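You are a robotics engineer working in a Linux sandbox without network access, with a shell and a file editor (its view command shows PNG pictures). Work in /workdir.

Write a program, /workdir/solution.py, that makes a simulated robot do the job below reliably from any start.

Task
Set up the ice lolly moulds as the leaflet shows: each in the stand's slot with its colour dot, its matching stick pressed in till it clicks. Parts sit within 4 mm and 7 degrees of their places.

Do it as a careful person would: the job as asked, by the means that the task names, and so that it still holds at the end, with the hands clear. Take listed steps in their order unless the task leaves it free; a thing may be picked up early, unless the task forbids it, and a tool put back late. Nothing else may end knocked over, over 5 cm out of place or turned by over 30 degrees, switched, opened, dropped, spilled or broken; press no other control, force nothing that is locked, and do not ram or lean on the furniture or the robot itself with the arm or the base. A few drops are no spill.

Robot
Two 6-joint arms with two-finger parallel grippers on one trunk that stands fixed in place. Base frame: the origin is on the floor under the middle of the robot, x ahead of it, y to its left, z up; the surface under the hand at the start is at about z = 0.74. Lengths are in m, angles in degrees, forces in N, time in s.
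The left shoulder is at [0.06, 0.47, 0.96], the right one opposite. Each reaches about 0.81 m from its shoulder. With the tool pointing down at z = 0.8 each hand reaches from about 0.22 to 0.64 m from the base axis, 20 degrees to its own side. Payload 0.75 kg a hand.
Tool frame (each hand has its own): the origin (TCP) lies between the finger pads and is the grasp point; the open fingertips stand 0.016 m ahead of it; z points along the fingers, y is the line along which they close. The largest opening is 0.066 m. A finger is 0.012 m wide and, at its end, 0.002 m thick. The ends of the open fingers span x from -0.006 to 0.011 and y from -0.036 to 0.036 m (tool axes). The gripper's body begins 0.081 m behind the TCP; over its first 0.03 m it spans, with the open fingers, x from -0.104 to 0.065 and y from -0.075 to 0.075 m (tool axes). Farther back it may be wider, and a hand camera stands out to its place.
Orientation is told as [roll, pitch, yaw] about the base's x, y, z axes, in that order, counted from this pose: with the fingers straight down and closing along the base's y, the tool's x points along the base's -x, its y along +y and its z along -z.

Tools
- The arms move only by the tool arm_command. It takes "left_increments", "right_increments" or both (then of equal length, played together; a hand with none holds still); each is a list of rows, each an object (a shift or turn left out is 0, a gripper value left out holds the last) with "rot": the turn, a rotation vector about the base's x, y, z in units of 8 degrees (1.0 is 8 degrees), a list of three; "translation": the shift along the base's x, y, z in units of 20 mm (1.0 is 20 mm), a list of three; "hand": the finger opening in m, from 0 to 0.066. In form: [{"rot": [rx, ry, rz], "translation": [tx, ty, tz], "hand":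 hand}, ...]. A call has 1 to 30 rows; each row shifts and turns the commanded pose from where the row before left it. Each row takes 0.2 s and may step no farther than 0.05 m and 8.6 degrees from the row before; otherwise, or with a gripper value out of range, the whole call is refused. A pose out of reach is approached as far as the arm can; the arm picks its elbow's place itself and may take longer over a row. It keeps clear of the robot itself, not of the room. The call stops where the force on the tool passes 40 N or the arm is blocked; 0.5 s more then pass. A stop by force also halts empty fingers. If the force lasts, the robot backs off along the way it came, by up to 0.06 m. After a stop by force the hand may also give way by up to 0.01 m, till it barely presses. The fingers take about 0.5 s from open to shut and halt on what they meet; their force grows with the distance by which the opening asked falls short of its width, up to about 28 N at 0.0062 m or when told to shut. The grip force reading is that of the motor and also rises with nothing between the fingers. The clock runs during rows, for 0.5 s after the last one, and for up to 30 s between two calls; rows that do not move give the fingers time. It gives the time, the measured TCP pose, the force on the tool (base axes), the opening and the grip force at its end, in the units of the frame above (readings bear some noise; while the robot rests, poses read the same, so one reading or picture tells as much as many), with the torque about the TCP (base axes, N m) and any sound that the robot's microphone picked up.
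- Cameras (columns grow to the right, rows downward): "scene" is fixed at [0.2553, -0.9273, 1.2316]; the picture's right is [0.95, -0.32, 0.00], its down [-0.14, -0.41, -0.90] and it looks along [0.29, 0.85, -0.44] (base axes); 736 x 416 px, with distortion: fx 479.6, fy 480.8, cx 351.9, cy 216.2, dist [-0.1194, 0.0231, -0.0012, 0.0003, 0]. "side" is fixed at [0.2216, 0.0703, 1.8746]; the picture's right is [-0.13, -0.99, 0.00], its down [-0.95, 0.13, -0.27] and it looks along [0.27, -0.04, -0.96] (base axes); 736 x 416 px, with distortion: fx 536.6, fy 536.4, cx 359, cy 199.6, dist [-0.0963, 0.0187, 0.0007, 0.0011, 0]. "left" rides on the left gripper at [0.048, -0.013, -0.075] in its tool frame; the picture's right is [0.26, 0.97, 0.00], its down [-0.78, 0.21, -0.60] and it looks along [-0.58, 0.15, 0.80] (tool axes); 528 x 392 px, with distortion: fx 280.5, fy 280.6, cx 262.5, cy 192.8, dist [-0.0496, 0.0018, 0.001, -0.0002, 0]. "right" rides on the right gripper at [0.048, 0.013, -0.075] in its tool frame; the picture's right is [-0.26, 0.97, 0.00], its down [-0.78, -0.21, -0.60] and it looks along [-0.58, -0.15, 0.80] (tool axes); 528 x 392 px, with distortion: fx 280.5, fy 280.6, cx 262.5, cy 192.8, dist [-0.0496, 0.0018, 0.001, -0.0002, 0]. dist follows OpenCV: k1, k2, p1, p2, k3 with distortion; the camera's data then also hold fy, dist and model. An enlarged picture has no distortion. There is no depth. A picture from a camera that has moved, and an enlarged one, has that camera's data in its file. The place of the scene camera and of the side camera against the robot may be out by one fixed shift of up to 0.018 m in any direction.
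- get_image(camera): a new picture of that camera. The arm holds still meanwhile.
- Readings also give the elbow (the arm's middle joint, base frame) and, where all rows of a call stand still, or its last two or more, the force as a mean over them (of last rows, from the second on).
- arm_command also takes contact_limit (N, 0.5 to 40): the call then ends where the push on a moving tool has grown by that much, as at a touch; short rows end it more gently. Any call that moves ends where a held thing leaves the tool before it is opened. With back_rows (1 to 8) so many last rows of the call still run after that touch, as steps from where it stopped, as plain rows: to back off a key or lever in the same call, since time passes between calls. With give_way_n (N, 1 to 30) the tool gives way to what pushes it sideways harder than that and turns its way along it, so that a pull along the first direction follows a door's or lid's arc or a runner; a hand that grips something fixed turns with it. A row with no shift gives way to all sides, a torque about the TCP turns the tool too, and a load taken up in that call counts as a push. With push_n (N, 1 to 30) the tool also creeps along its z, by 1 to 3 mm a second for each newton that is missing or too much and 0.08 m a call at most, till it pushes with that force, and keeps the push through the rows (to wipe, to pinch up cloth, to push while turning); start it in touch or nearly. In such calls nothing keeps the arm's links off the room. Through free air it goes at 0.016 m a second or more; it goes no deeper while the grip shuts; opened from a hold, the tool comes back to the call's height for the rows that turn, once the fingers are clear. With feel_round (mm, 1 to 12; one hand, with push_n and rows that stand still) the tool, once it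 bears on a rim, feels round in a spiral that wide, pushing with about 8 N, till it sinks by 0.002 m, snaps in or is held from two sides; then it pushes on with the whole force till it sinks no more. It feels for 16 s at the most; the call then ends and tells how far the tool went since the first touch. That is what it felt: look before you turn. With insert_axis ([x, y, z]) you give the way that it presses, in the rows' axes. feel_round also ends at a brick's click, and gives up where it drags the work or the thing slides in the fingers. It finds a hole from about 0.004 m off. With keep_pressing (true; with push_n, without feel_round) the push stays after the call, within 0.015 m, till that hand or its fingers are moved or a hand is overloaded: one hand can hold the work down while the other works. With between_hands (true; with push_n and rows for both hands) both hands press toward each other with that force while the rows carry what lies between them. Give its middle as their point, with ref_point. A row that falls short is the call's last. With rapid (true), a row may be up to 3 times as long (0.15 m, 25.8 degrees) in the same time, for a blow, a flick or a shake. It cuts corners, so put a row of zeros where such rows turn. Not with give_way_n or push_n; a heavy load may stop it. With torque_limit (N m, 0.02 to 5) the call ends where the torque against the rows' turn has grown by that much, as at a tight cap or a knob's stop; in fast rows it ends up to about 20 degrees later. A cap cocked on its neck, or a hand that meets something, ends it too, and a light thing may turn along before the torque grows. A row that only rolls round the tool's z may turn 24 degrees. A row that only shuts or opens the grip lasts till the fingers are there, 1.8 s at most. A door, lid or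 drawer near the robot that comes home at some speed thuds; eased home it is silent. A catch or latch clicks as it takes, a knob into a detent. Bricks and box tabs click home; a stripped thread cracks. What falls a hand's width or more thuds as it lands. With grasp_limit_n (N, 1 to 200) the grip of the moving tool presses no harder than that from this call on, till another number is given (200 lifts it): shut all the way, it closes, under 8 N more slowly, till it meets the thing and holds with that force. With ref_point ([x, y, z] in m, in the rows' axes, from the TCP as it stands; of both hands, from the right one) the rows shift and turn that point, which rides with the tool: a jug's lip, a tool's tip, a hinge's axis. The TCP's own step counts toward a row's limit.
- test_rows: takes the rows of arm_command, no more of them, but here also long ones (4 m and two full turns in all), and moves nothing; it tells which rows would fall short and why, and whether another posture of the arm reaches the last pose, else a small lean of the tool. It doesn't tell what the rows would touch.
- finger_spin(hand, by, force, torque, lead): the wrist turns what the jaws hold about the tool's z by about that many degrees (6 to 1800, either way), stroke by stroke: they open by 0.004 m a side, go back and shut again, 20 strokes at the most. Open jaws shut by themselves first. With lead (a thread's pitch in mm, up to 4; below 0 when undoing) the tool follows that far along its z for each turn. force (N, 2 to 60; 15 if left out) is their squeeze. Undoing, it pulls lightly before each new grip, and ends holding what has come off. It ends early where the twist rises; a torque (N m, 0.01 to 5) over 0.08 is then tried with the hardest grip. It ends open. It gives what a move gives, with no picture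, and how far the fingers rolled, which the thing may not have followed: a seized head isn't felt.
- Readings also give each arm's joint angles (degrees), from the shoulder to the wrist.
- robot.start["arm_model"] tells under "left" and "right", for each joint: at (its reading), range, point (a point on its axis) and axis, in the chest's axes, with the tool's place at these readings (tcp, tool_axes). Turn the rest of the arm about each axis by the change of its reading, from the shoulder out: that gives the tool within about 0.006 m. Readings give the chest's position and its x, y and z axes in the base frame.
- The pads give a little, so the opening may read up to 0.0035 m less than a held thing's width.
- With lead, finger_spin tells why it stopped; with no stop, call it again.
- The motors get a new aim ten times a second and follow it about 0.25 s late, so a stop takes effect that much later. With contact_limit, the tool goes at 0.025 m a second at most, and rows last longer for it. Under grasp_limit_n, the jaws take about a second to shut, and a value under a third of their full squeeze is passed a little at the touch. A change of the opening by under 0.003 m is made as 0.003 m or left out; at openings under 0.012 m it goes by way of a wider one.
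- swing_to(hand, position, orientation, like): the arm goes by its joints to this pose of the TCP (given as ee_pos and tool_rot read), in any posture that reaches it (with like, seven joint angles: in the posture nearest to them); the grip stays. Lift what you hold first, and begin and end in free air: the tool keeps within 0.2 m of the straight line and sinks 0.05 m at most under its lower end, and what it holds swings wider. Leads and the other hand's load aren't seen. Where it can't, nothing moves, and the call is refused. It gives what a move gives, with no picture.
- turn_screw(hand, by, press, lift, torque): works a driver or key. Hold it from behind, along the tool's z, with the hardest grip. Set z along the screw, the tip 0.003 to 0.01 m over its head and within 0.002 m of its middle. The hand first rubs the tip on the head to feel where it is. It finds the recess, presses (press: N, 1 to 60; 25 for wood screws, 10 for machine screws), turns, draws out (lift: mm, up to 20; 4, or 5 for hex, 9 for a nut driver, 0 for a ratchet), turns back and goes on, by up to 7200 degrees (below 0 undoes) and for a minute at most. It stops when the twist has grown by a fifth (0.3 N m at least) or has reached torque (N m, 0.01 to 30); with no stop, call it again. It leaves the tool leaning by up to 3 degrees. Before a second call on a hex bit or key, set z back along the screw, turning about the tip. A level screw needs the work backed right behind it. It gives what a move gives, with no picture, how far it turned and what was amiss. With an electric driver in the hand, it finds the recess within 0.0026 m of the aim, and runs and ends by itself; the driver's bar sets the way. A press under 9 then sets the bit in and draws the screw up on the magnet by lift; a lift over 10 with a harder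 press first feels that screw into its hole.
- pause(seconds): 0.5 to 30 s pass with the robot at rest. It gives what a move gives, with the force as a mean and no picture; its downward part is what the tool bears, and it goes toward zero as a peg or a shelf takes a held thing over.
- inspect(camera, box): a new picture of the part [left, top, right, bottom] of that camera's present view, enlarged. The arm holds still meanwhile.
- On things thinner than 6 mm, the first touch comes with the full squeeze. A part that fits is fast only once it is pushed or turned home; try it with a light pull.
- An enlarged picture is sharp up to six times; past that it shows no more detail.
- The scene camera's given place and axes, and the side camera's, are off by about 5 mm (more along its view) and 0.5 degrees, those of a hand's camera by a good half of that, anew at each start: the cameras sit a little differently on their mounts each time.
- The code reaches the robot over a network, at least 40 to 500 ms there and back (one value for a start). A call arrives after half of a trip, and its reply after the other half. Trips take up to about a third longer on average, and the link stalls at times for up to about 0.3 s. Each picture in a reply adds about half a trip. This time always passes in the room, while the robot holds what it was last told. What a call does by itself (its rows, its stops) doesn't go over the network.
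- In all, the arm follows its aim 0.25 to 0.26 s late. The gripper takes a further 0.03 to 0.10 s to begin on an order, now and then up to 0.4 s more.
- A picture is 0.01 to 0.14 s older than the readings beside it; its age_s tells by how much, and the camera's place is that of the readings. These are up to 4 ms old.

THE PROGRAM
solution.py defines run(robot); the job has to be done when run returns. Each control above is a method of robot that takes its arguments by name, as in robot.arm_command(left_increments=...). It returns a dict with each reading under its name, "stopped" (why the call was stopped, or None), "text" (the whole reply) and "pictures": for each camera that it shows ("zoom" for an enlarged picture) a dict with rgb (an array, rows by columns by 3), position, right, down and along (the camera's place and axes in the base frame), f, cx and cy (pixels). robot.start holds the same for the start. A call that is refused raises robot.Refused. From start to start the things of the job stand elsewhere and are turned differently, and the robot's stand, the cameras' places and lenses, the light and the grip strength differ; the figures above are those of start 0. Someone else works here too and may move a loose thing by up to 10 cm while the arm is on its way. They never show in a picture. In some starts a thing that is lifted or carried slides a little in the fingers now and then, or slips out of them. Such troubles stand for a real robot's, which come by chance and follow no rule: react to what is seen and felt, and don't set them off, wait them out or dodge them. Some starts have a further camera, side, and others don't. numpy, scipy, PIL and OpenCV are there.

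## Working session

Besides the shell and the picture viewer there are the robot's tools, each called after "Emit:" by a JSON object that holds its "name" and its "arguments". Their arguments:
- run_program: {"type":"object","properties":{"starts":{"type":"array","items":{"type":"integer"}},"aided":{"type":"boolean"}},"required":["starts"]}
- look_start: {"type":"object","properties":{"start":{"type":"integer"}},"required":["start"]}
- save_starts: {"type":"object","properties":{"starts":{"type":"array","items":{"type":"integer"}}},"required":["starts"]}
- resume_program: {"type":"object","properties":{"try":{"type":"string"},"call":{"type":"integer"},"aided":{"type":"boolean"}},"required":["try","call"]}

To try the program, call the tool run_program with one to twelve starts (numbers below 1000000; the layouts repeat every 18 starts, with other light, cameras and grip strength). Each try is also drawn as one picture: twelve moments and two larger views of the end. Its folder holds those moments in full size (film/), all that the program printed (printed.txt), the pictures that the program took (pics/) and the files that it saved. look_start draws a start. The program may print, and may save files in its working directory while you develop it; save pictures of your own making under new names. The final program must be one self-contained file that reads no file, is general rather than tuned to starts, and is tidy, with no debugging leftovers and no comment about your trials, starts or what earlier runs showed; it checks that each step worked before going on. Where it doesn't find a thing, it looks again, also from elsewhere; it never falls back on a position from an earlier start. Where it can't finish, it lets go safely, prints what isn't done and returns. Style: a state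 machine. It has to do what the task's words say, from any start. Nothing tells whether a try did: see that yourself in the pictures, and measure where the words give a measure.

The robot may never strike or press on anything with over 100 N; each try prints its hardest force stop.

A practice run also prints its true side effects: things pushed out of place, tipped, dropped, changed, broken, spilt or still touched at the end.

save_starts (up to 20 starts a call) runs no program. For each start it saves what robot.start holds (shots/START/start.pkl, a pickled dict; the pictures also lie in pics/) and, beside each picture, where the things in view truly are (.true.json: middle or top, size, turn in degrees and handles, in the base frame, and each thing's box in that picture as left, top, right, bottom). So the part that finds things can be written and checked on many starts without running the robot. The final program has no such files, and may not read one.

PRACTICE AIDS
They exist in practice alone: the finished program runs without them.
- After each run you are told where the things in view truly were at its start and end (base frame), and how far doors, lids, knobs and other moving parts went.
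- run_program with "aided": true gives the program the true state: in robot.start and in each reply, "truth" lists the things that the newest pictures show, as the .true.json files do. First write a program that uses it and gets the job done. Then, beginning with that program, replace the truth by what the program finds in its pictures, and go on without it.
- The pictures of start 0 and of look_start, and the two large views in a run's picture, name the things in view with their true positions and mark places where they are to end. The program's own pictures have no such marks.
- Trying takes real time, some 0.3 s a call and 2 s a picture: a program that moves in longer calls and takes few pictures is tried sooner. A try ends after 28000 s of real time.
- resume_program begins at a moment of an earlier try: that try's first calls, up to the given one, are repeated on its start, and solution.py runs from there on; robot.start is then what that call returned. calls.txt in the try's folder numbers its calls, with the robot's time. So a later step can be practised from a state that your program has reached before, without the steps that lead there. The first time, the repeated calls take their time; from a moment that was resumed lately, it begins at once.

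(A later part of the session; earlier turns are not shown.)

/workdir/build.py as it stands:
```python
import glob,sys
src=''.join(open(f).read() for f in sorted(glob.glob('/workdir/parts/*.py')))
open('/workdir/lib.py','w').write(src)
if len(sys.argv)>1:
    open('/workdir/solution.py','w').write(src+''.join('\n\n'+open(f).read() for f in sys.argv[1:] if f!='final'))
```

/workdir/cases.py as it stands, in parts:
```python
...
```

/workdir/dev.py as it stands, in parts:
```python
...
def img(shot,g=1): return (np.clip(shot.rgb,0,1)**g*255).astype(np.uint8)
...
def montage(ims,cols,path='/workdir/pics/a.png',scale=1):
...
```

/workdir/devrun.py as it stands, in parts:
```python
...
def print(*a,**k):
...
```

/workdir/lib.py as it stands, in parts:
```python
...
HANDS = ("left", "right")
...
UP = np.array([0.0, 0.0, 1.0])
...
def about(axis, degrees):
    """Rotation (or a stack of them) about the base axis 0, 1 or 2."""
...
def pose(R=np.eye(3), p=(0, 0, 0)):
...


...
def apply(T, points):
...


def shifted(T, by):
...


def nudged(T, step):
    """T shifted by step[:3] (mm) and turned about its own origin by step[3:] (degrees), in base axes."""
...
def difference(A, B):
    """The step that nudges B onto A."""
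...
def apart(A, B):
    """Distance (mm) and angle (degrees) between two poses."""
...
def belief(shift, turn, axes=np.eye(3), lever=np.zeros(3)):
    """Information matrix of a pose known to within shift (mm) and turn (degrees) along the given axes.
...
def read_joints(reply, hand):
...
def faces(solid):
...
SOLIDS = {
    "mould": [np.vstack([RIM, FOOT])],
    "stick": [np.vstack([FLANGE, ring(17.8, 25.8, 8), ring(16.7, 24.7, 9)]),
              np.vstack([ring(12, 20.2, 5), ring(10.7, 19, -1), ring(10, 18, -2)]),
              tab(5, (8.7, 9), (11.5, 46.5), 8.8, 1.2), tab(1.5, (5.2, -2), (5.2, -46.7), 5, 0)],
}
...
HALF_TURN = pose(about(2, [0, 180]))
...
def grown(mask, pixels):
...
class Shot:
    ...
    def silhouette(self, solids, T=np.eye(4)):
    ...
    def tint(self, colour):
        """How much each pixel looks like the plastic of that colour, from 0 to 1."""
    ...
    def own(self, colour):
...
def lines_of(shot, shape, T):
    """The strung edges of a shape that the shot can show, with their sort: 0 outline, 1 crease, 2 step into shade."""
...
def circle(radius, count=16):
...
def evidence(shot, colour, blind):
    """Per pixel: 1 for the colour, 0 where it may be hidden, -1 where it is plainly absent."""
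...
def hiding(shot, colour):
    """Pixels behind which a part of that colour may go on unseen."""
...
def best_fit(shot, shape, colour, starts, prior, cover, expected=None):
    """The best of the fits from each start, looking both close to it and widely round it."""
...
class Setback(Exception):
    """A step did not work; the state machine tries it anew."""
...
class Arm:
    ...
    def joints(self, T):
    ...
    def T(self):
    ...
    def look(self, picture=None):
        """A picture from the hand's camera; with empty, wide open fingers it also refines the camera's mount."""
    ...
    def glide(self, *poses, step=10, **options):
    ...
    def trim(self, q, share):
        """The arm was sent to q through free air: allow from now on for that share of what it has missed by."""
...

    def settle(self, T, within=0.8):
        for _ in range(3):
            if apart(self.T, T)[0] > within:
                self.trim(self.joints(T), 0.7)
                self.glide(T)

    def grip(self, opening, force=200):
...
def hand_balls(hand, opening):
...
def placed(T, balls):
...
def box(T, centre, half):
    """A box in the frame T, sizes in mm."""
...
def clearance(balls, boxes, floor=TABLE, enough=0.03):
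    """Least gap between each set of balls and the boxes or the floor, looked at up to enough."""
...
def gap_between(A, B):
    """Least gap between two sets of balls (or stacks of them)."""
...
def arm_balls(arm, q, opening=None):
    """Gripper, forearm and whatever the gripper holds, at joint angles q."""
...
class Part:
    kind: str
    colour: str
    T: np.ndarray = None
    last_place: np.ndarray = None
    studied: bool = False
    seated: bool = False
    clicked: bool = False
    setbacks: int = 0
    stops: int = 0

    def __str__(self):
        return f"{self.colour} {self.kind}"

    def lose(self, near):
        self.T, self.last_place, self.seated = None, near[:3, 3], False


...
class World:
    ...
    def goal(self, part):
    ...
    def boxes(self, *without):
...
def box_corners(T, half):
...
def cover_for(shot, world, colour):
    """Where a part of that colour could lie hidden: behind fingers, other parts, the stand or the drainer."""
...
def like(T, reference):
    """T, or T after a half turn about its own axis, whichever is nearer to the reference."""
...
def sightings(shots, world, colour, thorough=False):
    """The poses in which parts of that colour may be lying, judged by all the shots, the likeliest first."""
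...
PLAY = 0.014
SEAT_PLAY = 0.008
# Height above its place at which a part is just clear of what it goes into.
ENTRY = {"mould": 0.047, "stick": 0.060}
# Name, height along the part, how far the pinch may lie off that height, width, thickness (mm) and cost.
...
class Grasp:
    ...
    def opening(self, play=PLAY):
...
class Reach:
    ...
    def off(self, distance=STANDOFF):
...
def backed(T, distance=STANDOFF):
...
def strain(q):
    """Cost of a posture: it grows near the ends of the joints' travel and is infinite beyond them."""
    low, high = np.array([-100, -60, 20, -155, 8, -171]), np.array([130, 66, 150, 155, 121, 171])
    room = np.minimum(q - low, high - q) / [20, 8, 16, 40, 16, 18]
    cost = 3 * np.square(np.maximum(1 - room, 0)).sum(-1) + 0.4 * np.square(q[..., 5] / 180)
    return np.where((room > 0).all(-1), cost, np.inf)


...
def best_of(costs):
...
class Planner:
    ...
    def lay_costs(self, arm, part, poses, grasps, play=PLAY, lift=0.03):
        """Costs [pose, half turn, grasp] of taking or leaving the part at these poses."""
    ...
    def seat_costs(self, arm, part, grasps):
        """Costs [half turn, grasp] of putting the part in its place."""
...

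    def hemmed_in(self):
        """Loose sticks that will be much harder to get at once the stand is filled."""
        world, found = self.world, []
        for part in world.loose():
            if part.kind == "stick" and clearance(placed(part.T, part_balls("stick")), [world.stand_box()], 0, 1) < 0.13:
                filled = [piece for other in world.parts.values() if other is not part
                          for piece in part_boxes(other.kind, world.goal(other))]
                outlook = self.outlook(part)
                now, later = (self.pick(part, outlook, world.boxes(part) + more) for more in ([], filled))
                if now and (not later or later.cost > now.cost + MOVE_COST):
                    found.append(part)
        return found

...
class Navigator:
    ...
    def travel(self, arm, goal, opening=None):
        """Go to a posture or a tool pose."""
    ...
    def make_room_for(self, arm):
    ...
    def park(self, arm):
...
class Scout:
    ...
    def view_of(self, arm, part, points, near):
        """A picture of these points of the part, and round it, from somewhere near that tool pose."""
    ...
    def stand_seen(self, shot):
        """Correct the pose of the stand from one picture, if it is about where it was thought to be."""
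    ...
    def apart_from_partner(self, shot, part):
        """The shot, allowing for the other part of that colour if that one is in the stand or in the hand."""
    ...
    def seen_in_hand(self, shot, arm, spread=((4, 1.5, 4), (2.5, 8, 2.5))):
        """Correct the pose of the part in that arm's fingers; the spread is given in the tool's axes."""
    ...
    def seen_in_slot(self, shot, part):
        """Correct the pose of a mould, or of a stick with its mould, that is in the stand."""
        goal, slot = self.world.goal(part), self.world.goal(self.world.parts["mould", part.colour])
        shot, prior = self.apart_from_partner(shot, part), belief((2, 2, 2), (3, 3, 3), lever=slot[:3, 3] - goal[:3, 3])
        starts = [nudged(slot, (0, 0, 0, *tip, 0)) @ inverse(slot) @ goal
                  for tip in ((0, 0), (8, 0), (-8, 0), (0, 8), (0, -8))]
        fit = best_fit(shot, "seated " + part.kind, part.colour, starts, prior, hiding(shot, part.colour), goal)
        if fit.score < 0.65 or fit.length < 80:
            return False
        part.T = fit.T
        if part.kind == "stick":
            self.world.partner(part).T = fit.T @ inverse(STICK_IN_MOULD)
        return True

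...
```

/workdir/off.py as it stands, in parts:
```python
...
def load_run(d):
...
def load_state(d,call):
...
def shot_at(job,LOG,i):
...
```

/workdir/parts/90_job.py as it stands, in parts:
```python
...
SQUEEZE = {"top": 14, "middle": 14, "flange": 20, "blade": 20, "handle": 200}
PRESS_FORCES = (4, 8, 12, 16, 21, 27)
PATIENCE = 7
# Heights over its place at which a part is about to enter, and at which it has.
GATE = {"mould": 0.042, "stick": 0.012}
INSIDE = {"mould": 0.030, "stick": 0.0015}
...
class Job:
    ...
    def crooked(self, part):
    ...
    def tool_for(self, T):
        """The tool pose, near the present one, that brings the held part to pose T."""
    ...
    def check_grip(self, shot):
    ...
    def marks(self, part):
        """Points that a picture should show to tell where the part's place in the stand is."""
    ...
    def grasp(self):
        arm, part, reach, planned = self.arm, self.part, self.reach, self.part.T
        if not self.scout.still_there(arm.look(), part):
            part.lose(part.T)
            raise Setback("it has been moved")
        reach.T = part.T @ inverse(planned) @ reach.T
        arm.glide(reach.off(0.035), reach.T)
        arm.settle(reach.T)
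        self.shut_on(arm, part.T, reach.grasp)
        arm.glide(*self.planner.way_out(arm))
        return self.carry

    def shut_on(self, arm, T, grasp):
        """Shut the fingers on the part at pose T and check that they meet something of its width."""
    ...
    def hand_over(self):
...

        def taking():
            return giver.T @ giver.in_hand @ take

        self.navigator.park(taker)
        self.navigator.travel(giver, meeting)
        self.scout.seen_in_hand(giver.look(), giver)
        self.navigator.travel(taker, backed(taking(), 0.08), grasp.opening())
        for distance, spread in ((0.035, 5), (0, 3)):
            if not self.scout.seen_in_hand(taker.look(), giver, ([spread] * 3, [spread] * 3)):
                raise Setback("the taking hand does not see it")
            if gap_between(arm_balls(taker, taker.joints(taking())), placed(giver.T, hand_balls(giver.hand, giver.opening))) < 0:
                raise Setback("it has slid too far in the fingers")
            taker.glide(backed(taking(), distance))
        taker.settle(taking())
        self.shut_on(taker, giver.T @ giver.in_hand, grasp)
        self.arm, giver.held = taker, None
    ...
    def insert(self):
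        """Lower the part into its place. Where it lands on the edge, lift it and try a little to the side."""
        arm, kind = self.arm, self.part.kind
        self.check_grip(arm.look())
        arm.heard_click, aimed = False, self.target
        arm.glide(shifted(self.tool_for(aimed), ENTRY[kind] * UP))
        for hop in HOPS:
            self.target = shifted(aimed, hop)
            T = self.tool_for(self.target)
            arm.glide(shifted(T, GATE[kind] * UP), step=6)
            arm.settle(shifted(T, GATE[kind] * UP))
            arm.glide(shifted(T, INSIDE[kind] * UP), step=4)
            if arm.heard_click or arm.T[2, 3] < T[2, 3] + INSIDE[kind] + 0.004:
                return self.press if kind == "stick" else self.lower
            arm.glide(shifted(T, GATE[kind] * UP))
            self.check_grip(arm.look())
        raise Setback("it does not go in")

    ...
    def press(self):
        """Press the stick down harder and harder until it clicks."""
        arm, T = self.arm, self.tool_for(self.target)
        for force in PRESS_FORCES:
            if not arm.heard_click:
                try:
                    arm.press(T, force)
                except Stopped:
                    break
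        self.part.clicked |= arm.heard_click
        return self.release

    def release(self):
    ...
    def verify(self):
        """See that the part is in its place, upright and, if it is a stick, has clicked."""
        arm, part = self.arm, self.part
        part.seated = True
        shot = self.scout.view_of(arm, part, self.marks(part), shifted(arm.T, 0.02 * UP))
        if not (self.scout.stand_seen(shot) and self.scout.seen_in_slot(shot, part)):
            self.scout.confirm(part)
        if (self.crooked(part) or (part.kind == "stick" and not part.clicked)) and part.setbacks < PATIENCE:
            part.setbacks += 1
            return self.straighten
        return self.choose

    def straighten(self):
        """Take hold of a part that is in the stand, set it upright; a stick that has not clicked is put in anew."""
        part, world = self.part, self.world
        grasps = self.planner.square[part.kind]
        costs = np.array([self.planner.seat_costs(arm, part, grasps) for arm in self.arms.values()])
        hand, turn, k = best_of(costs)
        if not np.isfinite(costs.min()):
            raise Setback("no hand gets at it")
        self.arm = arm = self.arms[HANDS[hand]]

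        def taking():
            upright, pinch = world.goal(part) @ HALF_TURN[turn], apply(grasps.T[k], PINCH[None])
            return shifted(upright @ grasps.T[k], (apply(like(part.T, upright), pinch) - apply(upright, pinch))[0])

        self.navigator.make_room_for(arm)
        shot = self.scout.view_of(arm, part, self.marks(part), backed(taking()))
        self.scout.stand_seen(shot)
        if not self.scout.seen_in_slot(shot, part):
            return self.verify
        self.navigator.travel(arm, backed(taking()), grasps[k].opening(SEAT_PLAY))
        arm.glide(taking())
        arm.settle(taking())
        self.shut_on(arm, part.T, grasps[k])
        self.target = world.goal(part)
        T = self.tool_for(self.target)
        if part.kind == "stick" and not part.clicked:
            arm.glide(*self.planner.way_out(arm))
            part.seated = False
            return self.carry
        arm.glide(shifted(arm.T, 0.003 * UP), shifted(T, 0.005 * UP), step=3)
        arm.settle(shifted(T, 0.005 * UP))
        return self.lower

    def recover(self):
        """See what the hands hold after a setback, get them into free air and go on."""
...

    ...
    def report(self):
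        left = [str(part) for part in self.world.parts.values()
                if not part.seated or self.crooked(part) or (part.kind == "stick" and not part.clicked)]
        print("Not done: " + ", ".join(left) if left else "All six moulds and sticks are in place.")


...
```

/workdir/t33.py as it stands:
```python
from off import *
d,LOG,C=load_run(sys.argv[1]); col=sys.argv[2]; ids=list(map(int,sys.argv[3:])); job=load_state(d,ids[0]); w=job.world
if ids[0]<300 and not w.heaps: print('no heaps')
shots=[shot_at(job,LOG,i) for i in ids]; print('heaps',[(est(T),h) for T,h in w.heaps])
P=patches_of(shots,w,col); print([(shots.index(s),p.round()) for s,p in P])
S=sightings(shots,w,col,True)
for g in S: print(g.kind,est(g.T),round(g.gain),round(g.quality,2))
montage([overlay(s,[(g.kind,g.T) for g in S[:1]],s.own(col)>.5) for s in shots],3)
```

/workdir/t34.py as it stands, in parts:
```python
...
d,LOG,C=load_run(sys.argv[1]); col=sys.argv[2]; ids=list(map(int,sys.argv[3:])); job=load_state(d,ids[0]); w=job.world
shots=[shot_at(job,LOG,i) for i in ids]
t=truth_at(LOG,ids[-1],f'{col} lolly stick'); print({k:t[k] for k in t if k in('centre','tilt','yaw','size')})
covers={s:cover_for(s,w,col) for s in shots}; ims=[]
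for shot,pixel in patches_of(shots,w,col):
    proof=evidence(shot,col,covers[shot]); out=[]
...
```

View /workdir/pics/a.png

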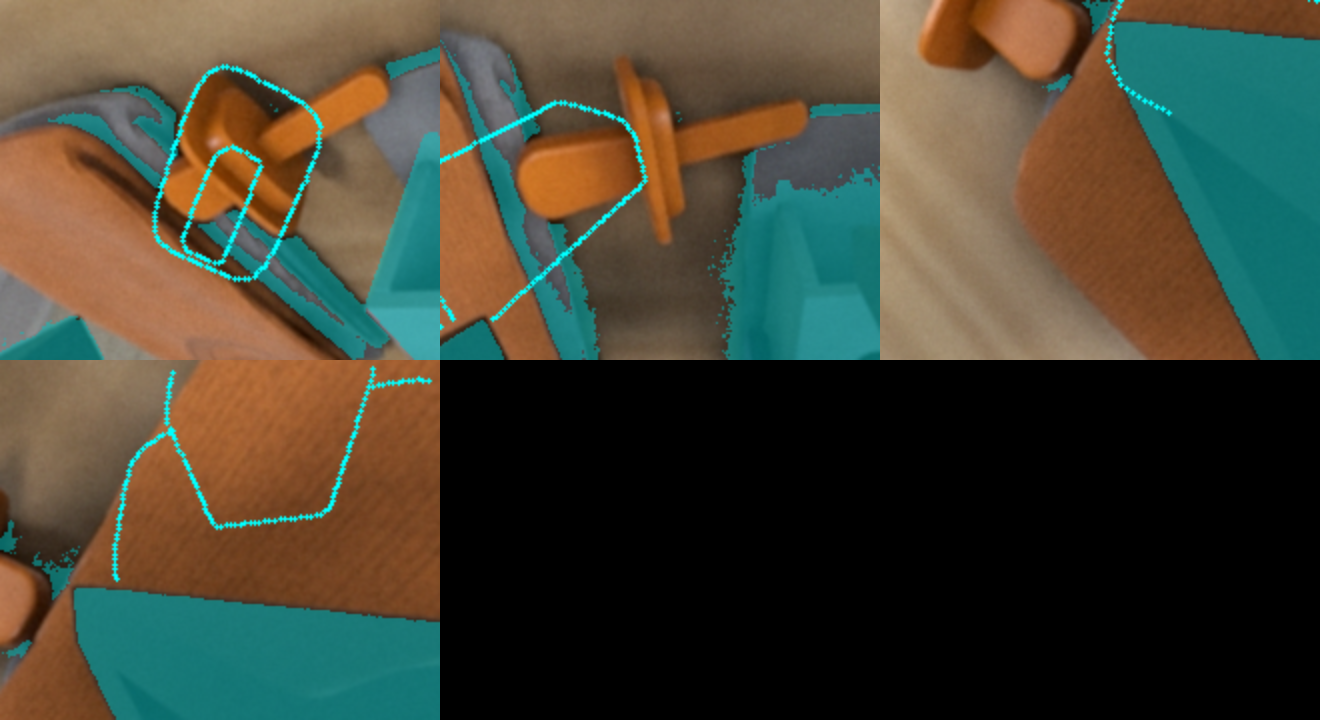

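```bash
cd /workdir && python - <<'EOF'
import re
def sub(path,old,new,n=1):
    s=open(path).read(); assert s.count(old)>=1,(path,old[:60]); assert n!=1 or s.count(old)==1,(path,'many',old[:60]); open(path,'w').write(s.replace(old,new))
open('/workdir/ed.py','w').write('''import glob
def sub(part,old,new,n=1):
    path=glob.glob(f'/workdir/parts/{part}*')[0]
    s=open(path).read(); assert s.count(old)>=1,(path,old[:60]); assert n!=1 or s.count(old)==1,(path,'many',old[:60]); open(path,'w').write(s.replace(old,new))
''')
EOF
cp -r parts parts_v3 && python - <<'EOF'
from ed import sub
sub('40','''    def with_twin(self, kind, T):
        """A copy that allows for another part of the colour sought, at pose T."""
        other = copy.copy(self)
        other.alike = self.alike | grown(self.silhouette(SOLIDS[kind], T), 4)
        other.screens = self.screens + [faces(apply(T, solid)) for solid in SOLIDS[kind]]
        return other
''','''    def allowing_for(self, alike, screens=()):
        other = copy.copy(self)
        other.alike, other.screens = self.alike | alike, self.screens + list(screens)
        return other

    def with_twin(self, kind, T):
        """A copy that allows for another part of the colour sought, at pose T."""
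        return self.allowing_for(grown(self.silhouette(SOLIDS[kind], T), 4),
                                 [faces(apply(T, solid)) for solid in SOLIDS[kind]])
''')
sub('65','''def patches_of(shots, world, colour, each=3):
    """Patches of that colour that could be a loose part, the plainest few for each place: (shot, pixel)."""
    found = []
    for shot in shots:
        mask = grown(shot.own(colour) > 0.5, 1)
        if world.leaflet is not None:
            page = box(world.leaflet @ pose(about(1, 27)), (0, 0, 150), (0, 210, 130))
            mask &= ~shot.silhouette([box_corners(*page)])
        for heap in world.heaps:
            cloth = shot.silhouette([box_corners(*heap)])
            mask &= ~cloth | (2 * mask[cloth].sum() < cloth.sum())
        count, _, stats, centres = cv2.connectedComponentsWithStats(mask.astype(np.uint8))
''','''def sifted(shot, world, colour):
    """A copy of the shot in which the leaflet's drawings and cloth of that colour are not taken for parts."""
    alike = np.zeros_like(shot.alike)
    if world.leaflet is not None:
        alike |= shot.silhouette([box_corners(*box(world.leaflet @ pose(about(1, 27)), (0, 0, 150), (0, 210, 130)))])
    for heap in world.heaps:
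        cloth = shot.silhouette([box_corners(*heap)])
        alike |= cloth & (3 * shot.tint(colour)[cloth].sum() > (cloth & ~shot.blind).sum())
    return shot.allowing_for(alike)


def patches_of(shots, colour, each=3):
    """Patches of that colour that could be a loose part, the plainest few for each place: (shot, pixel)."""
    found = []
    for shot in shots:
        _, _, stats, centres = cv2.connectedComponentsWithStats(grown(shot.own(colour) > 0.5, 1).astype(np.uint8))
''')
sub('65','''    covers = {shot: cover_for(shot, world, colour) for shot in shots}
''','''    shots = [sifted(shot, world, colour) for shot in shots]
    covers = {shot: cover_for(shot, world, colour) for shot in shots}
''')
sub('65','patches_of(shots, world, colour):','patches_of(shots, colour):')
sub('80','''        shot = self.apart_from_partner(shot, part)
        return best_fit(shot, part.kind''','''        shot = sifted(self.apart_from_partner(shot, part), self.world, part.colour)
        return best_fit(shot, part.kind''')
EOF
python build.py && sed -i 's/patches_of(shots,w,col)/patches_of(shots,col)/; s/^shots=\[shot_at(job,LOG,i) for i in ids\]/shots=[sifted(shot_at(job,LOG,i),w,col) for i in ids]/' t33.py t34.py && python t34.py 023_start3 orange 84 86 88 && python t33.py 023_start3 orange 84 86 88 && python t34.py 023_start3 orange 84 86 88 >/dev/null
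```

```text
{'centre': [0.438, -0.39, 0.758], 'size': [0.036, 0.052, 0.094], 'yaw': 91.0, 'tilt': 80}
2 [231.  90.] [ 452. -404.  765.] [0.7]
    -140 0.15 198 stick 0.743 [441, -384, 778] 45 120 [437, -375, 782] 45 125
    -157 0.1 198 mould 0.743 [432, -379, 782] 140 -40 [429, -374, 785] 140 -45
    -200 0.21 340 mould 0.743 [461, -430, 757] 87 105 [455, -420, 761] 84 106
1 [283.  98.] [ 454. -396.  765.] [0.7 0.8]
    -35 0.4 176 mould 0.743 [461, -439, 783] 45 80 [461, -439, 782] 46 84
    -52 0.2 87 mould 0.782 [478, -463, 826] 140 -80 [477, -465, 826] 138 -80
    -55 0.34 174 mould 0.782 [461, -444, 796] 87 -90 [460, -443, 792] 83 -90
0 [248.  74.] [ 446. -387.  765.] [0.7]
    304 0.97 321 stick 0.743 [449, -384, 761] 90 -80 [450, -385, 759] 81 -83
    276 0.9 343 stick 0.743 [444, -384, 770] 90 -80 [447, -384, 765] 85 -81
    251 0.87 343 stick 0.743 [444, -384, 770] 90 -80 [446, -384, 766] 84 -82
heaps [('[795, -502, 761] 0 52', array([0.1, 0.1, 0. ])), ('[513, -516, 761] 0 2', array([0.1, 0.1, 0. ]))]
[(2, array([231.,  90.])), (1, array([283.,  98.])), (0, array([248.,  74.]))]
stick [450, -385, 759] 80 -83 213 0.98
stick [447, -384, 765] 85 -81 17 0.89
```

View /workdir/pics/a.png

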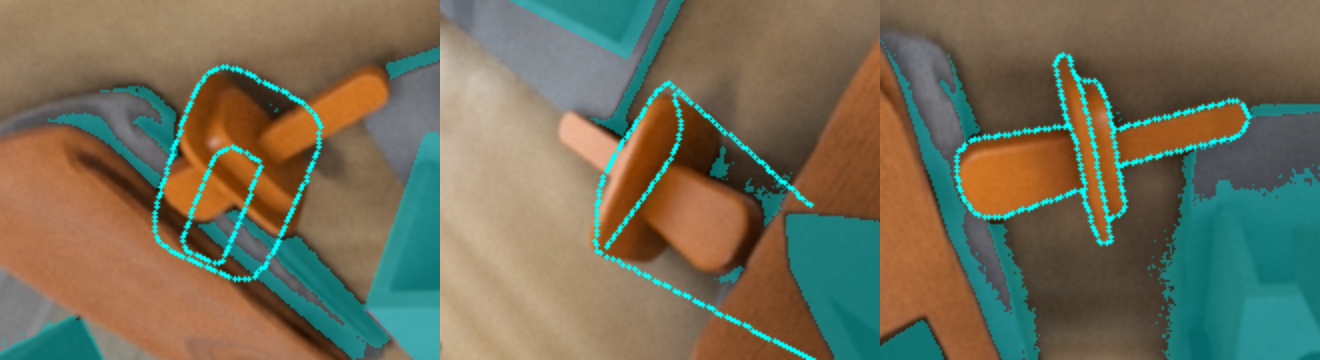

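```bash
cd /workdir && cat > t35.py <<'EOF'
from off import *
d,LOG,C=load_run('023_start3'); col='orange'; ids=[84,86,88]; job=load_state(d,ids[0]); w=job.world
shots=[sifted(shot_at(job,LOG,i),w,col) for i in ids]
S=sightings(shots,w,col,True); ims=[]
for s in shots:
    pr=evidence(s,col,cover_for(s,w,col)); im=np.dstack([((pr+1)*127).astype(np.uint8)]*3)
    for p in lines_of(s,'stick',S[0].T)[:,3:5]: cv2.circle(im,tuple(np.round(p).astype(int).tolist()),1,(255,0,0),-1)
    ims.append(im)
montage([img(s) for s in shots]+ims,3,scale=.8)
EOF
python t35.py
```

```text
(no output)
```

View /workdir/pics/a.png

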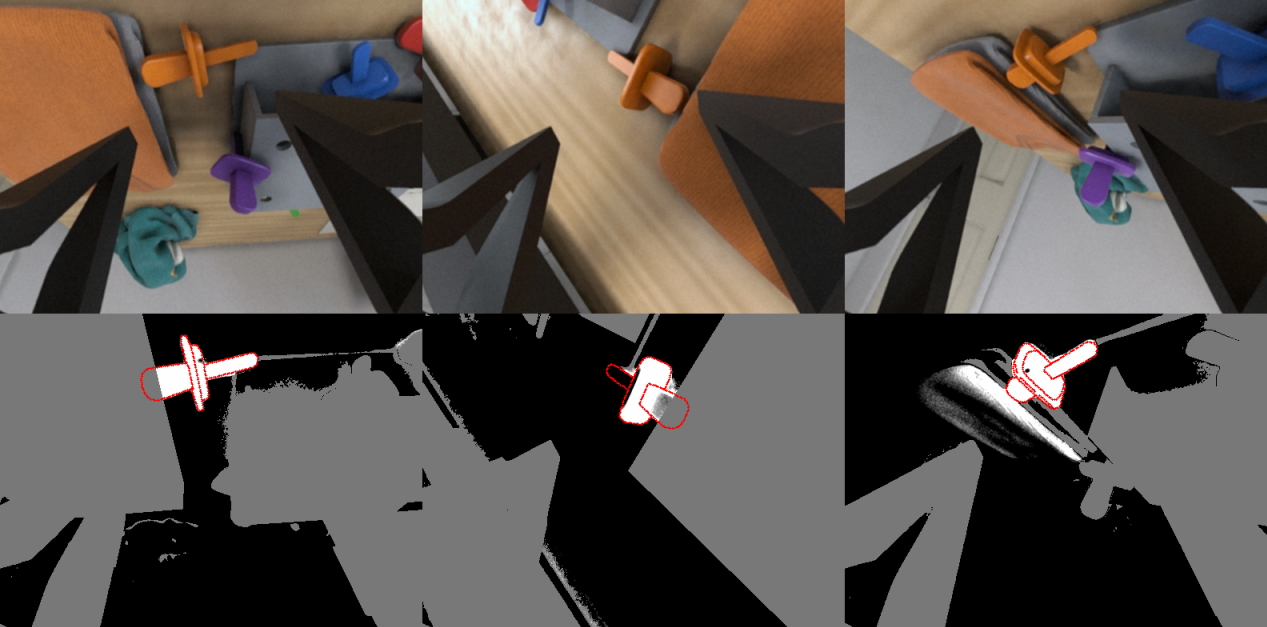

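```bash
cd /workdir && cat exp10.py; ls runs/025_start3; head -60 runs/025_start3/printed.txt | cut -c1-200
```

```text
np.set_printoptions(precision=1,suppress=True,linewidth=200,floatmode='fixed',sign=' ')
def run(robot):
    arms={h:Arm(robot,h) for h in HANDS}; nav=Navigator(World(),arms); f=open('trace.txt','w')
    def P(*a): print(*a,file=f,flush=True)
    nav.park(arms['left']); a=arms['right']
    for q0 in ([39,45,52,7.6,81,-48],[30,25,80,0,80,20]):
        T=tool_pose('right',np.array(q0,float)); T=shifted(T,(0.89-T[2,3])*UP); P(a.joints(T))
        for share in (0,.5,.9):
          rng=np.random.default_rng(1)
          for trial in range(4):
            nav.travel(a,shifted(T,0.045*UP+rng.uniform(-.04,.0,3)*[1,1,.3])); out=[]
            for hgt in (.03,.018,.008,0,-.008):
                G=shifted(T,hgt*UP); a.glide(G); out.append(difference(a.T,G)[:3]); a.trim(a.joints(G),share)
            P('staged',share,*out)
calls.txt
film
film.png
pics
printed.txt
solution.py
trace.txt
```

```bash
cd /workdir && cat runs/025_start3/trace.txt | cut -c1-170 | head -28; grep -n -E '^\[6[45][0-9] |^ +6[56][0-9] ' runs/023_start3/trace.txt | cut -c1-190 | head -14; python - <<'EOF'
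from off import *
d,LOG,C=load_run('023_start3')
for i in range(652,662):
    n,k,r=LOG[i]
    h='right'
    if h+'_ee_pos' in r:
        rows=k.get(h+'_increments',[]); tr=sum((np.array(x.get('translation',[0,0,0]))*20 for x in rows),np.zeros(3))
        print(i,n,list(k)[:1],len(rows),tr,r['t'],np.array(r[h+'_ee_pos'])*1e3,read_joints(r,h),r[h+'_contact_force'])
    else: print(i,n)
EOF
```

```text
[ 39.0  45.2  52.7   7.6  80.2 -48.1]
staged 0 [-0.5 -0.6 -1.2] [-0.8 -0.3 -2.4] [ 0.5  0.3 -2.3] [ 0.0 -0.3  0.3] [-0.9 -1.8 -3.3]
staged 0 [-0.4 -1.2 -3.1] [-0.6 -0.5 -3.3] [ 0.2 -0.1 -1.9] [ 0.3 -0.6 -0.4] [-1.5 -0.8 -5.1]
staged 0 [ 0.7 -0.7 -2.5] [-0.1 -0.2  2.1] [ 0.9  0.4 -2.6] [-0.2  0.4  1.0] [-0.9 -1.1 -1.6]
staged 0 [-0.9 -0.8 -2.0] [-0.4  0.1 -3.1] [-0.6  0.0 -1.8] [ 1.1 -0.8  2.0] [ 0.0  0.5 -2.2]
staged 0.5 [ 0.7 -1.7 -2.0] [-1.3  0.7 -1.4] [ 0.0 -0.1 -1.0] [ 0.3 -0.3 -1.7] [-0.2  0.6  2.3]
staged 0.5 [ 0.5  0.1 -1.7] [ 0.0  0.9  1.5] [-0.5  0.4 -2.4] [-0.4  0.1 -0.7] [-0.2 -0.1 -0.3]
staged 0.5 [-0.1 -0.8 -1.2] [-1.2 -0.8  0.0] [ 0.7  0.1 -0.4] [ 1.1 -0.5  3.3] [-1.1 -0.7 -1.1]
staged 0.5 [-0.3 -1.4 -2.8] [-0.8 -1.0 -2.7] [-1.1 -0.3 -0.7] [ 0.3  0.3  0.4] [ 0.4 -0.1 -0.8]
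staged 0.9 [ 2.2  0.0  0.0] [-0.1  0.4  2.3] [-0.5  0.3 -3.1] [-1.0 -0.6  0.5] [ 0.6  0.4  0.4]
staged 0.9 [-1.2 -0.1 -1.7] [-1.6 -0.5 -2.0] [ 1.7  1.1  2.7] [ 0.9  1.0 -0.8] [ 0.0  0.0 -0.5]
staged 0.9 [-1.6  0.1 -2.4] [ 0.5 -0.7  0.9] [-0.7 -0.5  1.1] [-0.7 -0.9 -0.6] [ 0.8  0.5  2.0]
staged 0.9 [ 1.4  1.8 -2.0] [ 0.8  0.5  3.8] [-2.3 -1.2 -2.5] [ 1.7 -0.2 -0.1] [-0.6  0.4 -0.4]
[ 30.0  27.5  83.9   0.0  73.6  20.0]
staged 0 [-0.6 -0.1 -1.4] [-0.6  0.4 -0.3] [-1.4  0.5 -0.2] [-1.4 -0.2 -0.1] [-1.4 -0.9 -0.3]
staged 0 [-1.0  1.6 -2.7] [-0.5 -0.6 -1.7] [-0.1  0.3 -1.7] [ 0.2 -0.4 -1.9] [ 0.1  0.6 -1.8]
staged 0 [ 0.8  1.0 -1.4] [ 0.9  0.9 -1.6] [ 0.4  0.7 -2.2] [ 0.3  0.7 -1.3] [ 0.7  0.7 -1.6]
staged 0 [ 1.2 -2.0 -2.1] [ 0.0  0.7 -2.5] [ 0.2 -0.8 -2.2] [ 0.3  0.3 -1.7] [ 0.0  0.3 -3.0]
staged 0.5 [-0.7 -0.6 -1.9] [-1.1 -0.9 -1.0] [-1.0 -0.8  0.0] [-0.8 -0.6  0.5] [ 0.6  0.2  0.8]
staged 0.5 [ 0.5  1.1 -0.7] [ 0.2 -0.2 -0.7] [-0.5 -0.7 -0.6] [-1.7 -0.7 -1.8] [ 0.0 -0.6  0.4]
staged 0.5 [ 3.8  1.5 -0.3] [ 0.3 -0.1  0.7] [-0.6  0.2 -0.3] [ 0.1  0.3 -0.1] [ 0.0 -0.7  0.1]
staged 0.5 [-0.2 -1.8  0.5] [-0.4 -0.7  1.1] [-1.0  0.0 -0.6] [ 0.4  0.3  0.7] [ 0.3  0.5  0.0]
staged 0.9 [ 1.4 -0.8 -2.2] [-0.7 -0.8 -0.4] [-0.5 -2.0  0.0] [-0.2  0.7 -0.2] [ 1.1  1.2 -0.6]
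staged 0.9 [-0.1 -0.5 -1.5] [-0.5  0.2  0.0] [-0.3  0.2 -0.3] [-0.1  0.3  0.7] [-0.5 -0.1  0.1]
staged 0.9 [-0.6 -0.7 -0.8] [ 1.7  1.7  0.3] [ 0.4 -0.6  0.1] [ 0.5  0.4  0.2] [-0.3 -2.0 -2.1]
staged 0.9 [-1.5 -0.1 -0.3] [ 0.4  0.0  0.7] [ 0.2  1.1 -1.0] [-0.2  0.0 -1.1] [ 0.1  0.0  1.2]
470:[641 909s] choose after yellow stick [504, 32, 817] 1 -91 true [497, 25, 817] 0 89
471:[641 911s] approach purple stick right handle c1.4 g0.0 w22 l20 wl22 gap22 [532, -353, 804] 5 152 true [521, -359, 803] 4 -28
473:[645 917s] grasp purple stick right handle c1.4 g0.0 w22 l20 wl22 gap24 [533, -354, 806] 5 152 true [521, -359, 803] 4 -28
475:[652 924s] carry right o20.7 l20 F[-2.0, -0.5, -5.4] [523, -355, 868] 5 152 true [511, -360, 866] 3 -29
477:[653 925s] aim right o20.7 l20 F[-2.0, -0.5, -5.4] [522, -356, 867] 5 151 true [511, -360, 866] 3 -29
481:[656 932s] insert right o20.7 l17 F[3.3, 2.5, -1.7] [500, -23, 860] 2 89 true [505, -17, 890] 2 -91
483:        658 insert true rel [ 0.  -3.  62.5] tilt 4/0 est rel [ 2.9 -1.3 64.4] F[-4.9, -3.3, -3.9]
484:        659 insert true rel [-1.  -1.  10.5] tilt 4/0 est rel [-0.  -1.3 11.2] F[2.1, 2.5, 2.0]
485:        660 settle true rel [-1.   0.  11.5] tilt 4/0 est rel [ 0.3 -0.  12.8] F[-14.1, -11.7, -1.7]
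486:        661 settle true rel [-1.   0.  13.5] tilt 4/0 est rel [ 0.2  0.1 14.1] F[7.5, 6.5, -1.6]
487:        662 settle true rel [ 0.   1.  12.5] tilt 4/0 est rel [ 0.9  0.5 13.5] F[3.3, 1.6, -0.3]
488:        663 insert true rel [0.  0.  1.5] tilt 3/1 est rel [0.8 1.6 1.9] F[6.4, 4.9, 6.6]
491:        664 press true rel [-1.   1.  -0.5] tilt 2/2 est rel [0.7 1.8 1.6] F[-11.3, -10.3, 4.4]
652 arm_command ['right_increments'] 9 [-11.3  -4.4  66.2] 1166.4 [ 516.8 -366.2  902.9] [ 6.3 39.7 63.5 15.4 96.1 36.1] [-2.0, -0.5, -5.4]
653 get_image
654 arm_command ['right_increments'] 18 [-62.1 291.5  -9.4] 1171.3 [458.2 -74.2 916.1] [ 39.6  38.4  61.5  15.8  71.7 128.5] [2.4, 1.5, 2.7]
655 get_image
656 arm_command ['right_increments'] 8 [41.5 39.1 -3.6] 1174.3 [497.2 -38.  892. ] [ 41.   65.4  13.9  11.3  94.5 136.5] [3.3, 2.5, -1.7]
657 get_image
658 arm_command ['right_increments'] 5 [ 2.9 -1.1 26.4] 1176.4 [501.1 -39.  911. ] [ 41.   58.8  23.5  10.3  88.7 134.6] [-4.9, -3.3, -3.9]
659 arm_command ['right_increments'] 11 [ -3.6   1.  -78. ] 1179.3 [497.9 -39.1 857.9] [ 41.1  56.9  37.3  11.1  77.1 132.5] [2.1, 2.5, 2.0]
660 arm_command ['right_increments'] 3 [1.8 2.1 6.1] 1180.6 [498.6 -37.7 859.6] [ 41.1  58.2  34.6  11.1  79.1 132.7] [-14.1, -11.7, -1.7]
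661 arm_command ['right_increments'] 3 [ 1.7  1.1 24.3] 1182.0 [498.5 -37.6 860.9] [ 41.1  58.1  34.5  11.2  79.1 133.1] [7.5, 6.5, -1.6]
```

```bash
cd /workdir && python - <<'EOF'
from ed import sub
sub('65','(3 * shot.tint(colour)[cloth].sum() >','(7 * shot.tint(colour)[cloth].sum() >')
sub('70','np.array([-100, -60, 20, -155, 8, -171])','np.array([-100, -60, 26, -155, 8, -171])')
sub('70','/ [20, 8, 16, 40, 16, 18]','/ [20, 8, 14, 40, 16, 18]')
sub('70','ENTRY = {"mould": 0.047, "stick": 0.060}','ENTRY = {"mould": 0.052, "stick": 0.060}')
sub('50','''    def settle(self, T, within=0.8):
        for _ in range(3):
            if apart(self.T, T)[0] > within:
                self.trim(self.joints(T), 0.7)
                self.glide(T)
''','''    def ease_to(self, T, away=UP):
        """Come to T from that direction in stages, so that no joint has to turn back; anew if it ends off to a side."""
        for within in (1.3, 1.8, np.inf):
            self.glide(shifted(T, 0.016 * away))
            for stage in (shifted(T, 0.007 * away), T):
                self.glide(stage, step=5)
                self.trim(self.joints(stage), 0.45)
            if np.linalg.norm(np.cross(difference(self.T, T)[:3], away)) < within:
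                return

    def settle(self, T):
        for within in (1.5, 2.0):
            if apart(self.T, T)[0] > within:
                self.glide(T)
                self.trim(self.joints(T), 0.45)
''')
sub('90','''        arm.glide(reach.off(0.035), reach.T)
        arm.settle(reach.T)
''','''        arm.glide(reach.off(0.035))
        arm.ease_to(reach.T, reach.away)
        arm.settle(reach.T)
''')
sub('90','GATE = {"mould": 0.042, "stick": 0.012}','GATE = {"mould": 0.043, "stick": 0.012}')
sub('90','PRESS_FORCES = (4, 8, 12, 16, 21, 27)','PRESS_FORCES = (4, 8, 12, 16, 21, 27, 34)')
sub('90','''            arm.glide(shifted(T, GATE[kind] * UP), step=6)
            arm.settle(shifted(T, GATE[kind] * UP))
''','''            arm.ease_to(shifted(T, GATE[kind] * UP))
''')
sub('90','''            arm.glide(shifted(T, GATE[kind] * UP))
            self.check_grip(arm.look())
''','''            arm.glide(shifted(T, (GATE[kind] + 0.016) * UP))
            self.check_grip(arm.look())
''')
sub('90','''        self.part.clicked |= arm.heard_click
        return self.release
''','''        if not arm.heard_click:
            raise Setback("it does not click")
        self.part.clicked = True
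        return self.release
''')
sub('90','''        def taking():
            return giver.T @ giver.in_hand @ take

        self.navigator.park(taker)
        self.navigator.travel(giver, meeting)
        self.scout.seen_in_hand(giver.look(), giver)
        self.navigator.travel(taker, backed(taking(), 0.08), grasp.opening())
        for distance, spread in ((0.035, 5), (0, 3)):
            if not self.scout.seen_in_hand(taker.look(), giver, ([spread] * 3, [spread] * 3)):
                raise Setback("the taking hand does not see it")
            if gap_between(arm_balls(taker, taker.joints(taking())), placed(giver.T, hand_balls(giver.hand, giver.opening))) < 0:
                raise Setback("it has slid too far in the fingers")
            taker.glide(backed(taking(), distance))
        taker.settle(taking())
''','''        def taking(short):
            T = backed(giver.T @ giver.in_hand @ take, np.array([[short], [0]]))
            balls = arm_balls(taker, taker.joints(T), grasp.opening())
            if not (clearance(balls, self.world.boxes(self.part)).min() > 0.005 and gap_between(
                    balls, placed(giver.T, hand_balls(giver.hand, giver.opening))).min() > 0):
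                raise Setback("it lies badly for the other hand")
            return T[0]

        self.navigator.park(taker)
        self.navigator.travel(giver, meeting)
        self.scout.seen_in_hand(giver.look(), giver)
        self.navigator.travel(taker, taking(0.08), grasp.opening())
        for short, spread in ((0.035, 5), (0.016, 3)):
            if not self.scout.seen_in_hand(taker.look(), giver, ([spread] * 3, [spread] * 3)):
                raise Setback("the taking hand does not see it")
            taker.glide(taking(short))
        taker.ease_to(taking(0), -taker.T[:3, 2])
''')
old=open('parts/90_job.py').read(); a=old.index('    def straighten(self):'); b=old.index('    def recover(self):')
sub('90',old[a:b],'''    def straighten(self):
        """Take hold of a part that is crooked in the stand and set it upright."""
        part, world, planner = self.part, self.world, self.planner
        grasps = planner.square[part.kind]
        costs = np.array([planner.seat_costs(arm, part, grasps) + planner.lay_costs(
            arm, part, like(part.T, world.goal(part))[None], grasps, SEAT_PLAY)[0] for arm in self.arms.values()])
        hand, turn, k = best_of(costs)
        if not np.isfinite(costs.min()):
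            raise Setback("no hand gets at it")
        self.arm = arm = self.arms[HANDS[hand]]

        def taking():
            return like(part.T, world.goal(part)) @ HALF_TURN[turn] @ grasps.T[k]

        self.navigator.make_room_for(arm)
        shot = self.scout.view_of(arm, part, self.marks(part), backed(taking()))
        self.scout.stand_seen(shot)
        if not self.scout.seen_in_slot(shot, part):
            return self.verify
        self.navigator.travel(arm, backed(taking()), planner.widest(arm, part, taking(), grasps[k]))
        arm.ease_to(taking(), -taking()[:3, 2])
        self.shut_on(arm, part.T, grasps[k])
        self.target = world.goal(part)
        arm.glide(shifted(arm.T, 0.003 * UP), shifted(self.tool_for(self.target), 0.005 * UP), step=3)
        arm.settle(shifted(self.tool_for(self.target), 0.005 * UP))
        return self.lower

''')
sub('90','''        """See that the part is in its place, upright and, if it is a stick, has clicked."""''','''        """See that the part is in its place and upright."""''')
sub('90','''        if (self.crooked(part) or (part.kind == "stick" and not part.clicked)) and part.setbacks < PATIENCE:''','''        if self.crooked(part) and part.setbacks < PATIENCE:''')
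sub('90','''        self.part.clicked = True
''','')
sub('90','''        left = [str(part) for part in self.world.parts.values()
                if not part.seated or self.crooked(part) or (part.kind == "stick" and not part.clicked)]''','''        left = [str(part) for part in self.world.parts.values() if not part.seated or self.crooked(part)]''')
sub('60','    clicked: bool = False\n','')
sub('70','''    def hemmed_in(self):''','''    def widest(self, arm, part, T, grasp):
        """The widest useful opening with which the fingers have room at the tool pose T."""
        openings = grasp.opening(np.array([0.03, 0.022, PLAY, SEAT_PLAY]))
        gaps = clearance(placed(T, hand_balls(arm.hand, openings)), self.world.boxes(part), 0, 0.003)
        return openings[gaps.argmax()]

    def hemmed_in(self):''')
sub('80','''        fit = best_fit(shot, "seated " + part.kind, part.colour, starts, prior, hiding(shot, part.colour), goal)
''','''        shape, cover = "seated " + part.kind, hiding(shot, part.colour)
        fit = best_fit(shot, shape, part.colour, starts, prior, cover, goal)
        if apart(fit.T, goal)[1] > 5:
            prior = belief((2, 2, 2), (10, 10, 5), lever=slot[:3, 3] - fit.T[:3, 3])
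            fit = best_fit(shot, shape, part.colour, [fit.T, nudged(fit.T, difference(fit.T, goal) / 2)], prior, cover)
''')
EOF
python build.py; cat t24.py | head -40; grep -n -E 'hand_over|straighten|seen_in_hand.*fits[0-9][0-9]' runs/023_start2/trace.txt | cut -c1-170 | head -30
```

```text
from cases import *
import lib
from types import SimpleNamespace as NS
FITS=[]; _b=lib.best_fit
def b(*a,**k):
    f=_b(*a,**k); f.shot,f.cover=a[0],a[5]; FITS.append(f); return f
lib.best_fit=b
def run_case(c,start=None):
    sh=shot_of(c); sh.screens=[faces(apply(c['tool'],f)) for f in fingers(c['opening'])]
    sh.alike=grown(sh.silhouette(fingers(c['opening']),c['tool']),2)&(sh.value<.5)
    w=World(); w.stand,w.drainer,w.order=c['stand'],c['drainer'],c['order']; part=w.parts[c['kind'],c['colour']]; S=Scout(w,{},None); part.T=c['T'] if start is None else start
    if c['partner'] is not None: o=w.partner(part); o.T,o.seated=c['partner'],True
    FITS.clear(); sh.arm=NS(held=c['held'] and w.parts[c['held'][0],c['colour']],T=c['tool'],in_hand=c['held'] and inverse(c['tool'])@c['held'][1])
    if c['name']=='seen_in_hand':
        arm=NS(T=c['holder'],held=part,in_hand=inverse(c['holder'])@part.T)
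        ok=S.seen_in_hand(sh,arm,*([] if np.allclose(c['holder'],c['tool']) else [([4]*3,[4]*3)])); T=arm.T@arm.in_hand
    else:
        ok=getattr(S,c['name'])(sh,part); T=part.T
    f=next((f for f in FITS if np.allclose(f.T,T)),FITS[0]); return ok,T,f
def marks(f,c):
    sh=f.shot; L=lines_of(sh,shape_of(c),f.T)
    if not len(L): return []
    o,v,h=match_lines(sh,c['colour'],(f.cover&(sh.tint(c['colour'])<.5)).astype(np.float32),L,2); p=L[:,3:5]
    return [(p[(v>0)&~h],(0,255,0)),(p[(v==0)&~h],(255,0,0)),(p[h],(0,0,255)),(p[(v<0)&~h],(255,255,0))]
if __name__=='__main__':
    C=load(sys.argv[1]); sel=list(map(int,sys.argv[2:])); ims=[]; E={}; t0=time.time()
    for i,c in enumerate(C):
        if c['name']=='stand_seen' or c['picture'] is None or (sel and i not in sel): continue
        ok,T,f=run_case(c); t=c['truth']; st=c['true_stand']
        G=pose(about(2,st['yaw']),np.array(st['centre'])+[0,0,.022])@inverse(levelled(c['stand'],STAND_TOP)) if st else np.eye(4)
        e=((G@T)[:3,3]-t['centre'])*1e3; dt=np.arccos(T[2,2])/DEG-t['tilt']
        if ok: E.setdefault((c['name'],c['kind']),[]).append(np.r_[e,dt,f.score*100,f.length])
        if sel or not ok or f.score<.75 or np.linalg.norm(e)>6 or abs(dt)>4: print(i,c['name'],c['colour'][0]+c['kind'][0],ok,f's{f.score:.2f} L{f.length:.0f} n{len(FITS)}',e,f'{dt:.0f}')
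        if sel: ims.append(crop(f.shot,c,T=f.T,marks=marks(f,c),label=f'{i} {f.score:.2f}'))
    if sel: montage(ims,4)
    else:
        for k,v in E.items(): v=np.array(v); print(k,len(v),'mean',v.mean(0),'sd',v.std(0))
    print(time.time()-t0)
161:[229 327s] hand_over right o10.1 l95 F[-0.9, -0.4, -3.4] [419, -196, 809] 97 -178 true [415, -196, 809] 97 1
191:     seen_in_hand #270 ok s0.61 n80 L107 fits15 [ 0.6  0.1 -1.1  0.5 -1.1 -0.5] 
192:[270 378s] hand_over right o10.5 l94 F[-1.2, -0.5, -4.4] [693, -285, 811] 109 53 true [689, -286, 810] 109 -75
193:     seen_in_hand #273 ok s0.63 n77 L125 fits15 [ 0.3  0.1 -0.1  1.7  0.2  0.1] 
223:     seen_in_hand #310 NO s0.41 n52 L111 fits15  
224:     seen_in_hand #312 ok s0.35 n51 L99 fits15 [  4.8   2.9 -11.5   1.7   1.7  -1.6] 
225:[312 437s] hand_over right o10.4 l109 F[6.1, 2.0, 1.8] [357, -386, 1051] 89 -28 true [363, -385, 1045] 85 122
226:     seen_in_hand #314 ok s0.68 n63 L97 fits15 [ 0.2  0.3  0.2  0.4  0.3 -0.5] 
227:     seen_in_hand #316 NO s-0.03 n48 L157 fits15  
228:blue stick, hand_over: the taking hand does not see it
231:     seen_in_hand #318 ok s0.67 n60 L97 fits15 [ 0.1  0.3  0.2  0.8  0.3 -0.8] 
232:[318 451s] hand_over right o10.4 l109 F[-3.7, -4.2, 1.6] [310, 82, 875] 89 151 true [308, 94, 869] 88 -36
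233:     seen_in_hand #321 ok s0.68 n70 L97 fits15 [ 0.3 -0.4 -0.3  1.   0.2  0.4] 
234:     seen_in_hand #323 ok s-0.01 n51 L160 fits15 [-7.9 -3.5 11.1 18.4 -4.7 -5.4] 
263:[356 510s] hand_over right o10.1 l74 F[1.3, 0.2, -4.5] [670, -381, 811] 98 -22 true [665, -383, 811] 98 171
304:[406 584s] hand_over right o10.2 l93 F[-0.3, -0.3, -5.2] [543, -386, 814] 108 1 true [539, -388, 813] 109 171
366:[486 696s] straighten
369:green stick, straighten: the fingers have not got it
379:[504 719s] straighten
382:green stick, straighten: the fingers have not got it
392:[522 740s] straighten
395:green stick, straighten: the fingers have not got it
405:[540 763s] straighten
408:green stick, straighten: the fingers have not got it
418:[558 786s] straighten
421:green stick, straighten: the fingers have not got it
```

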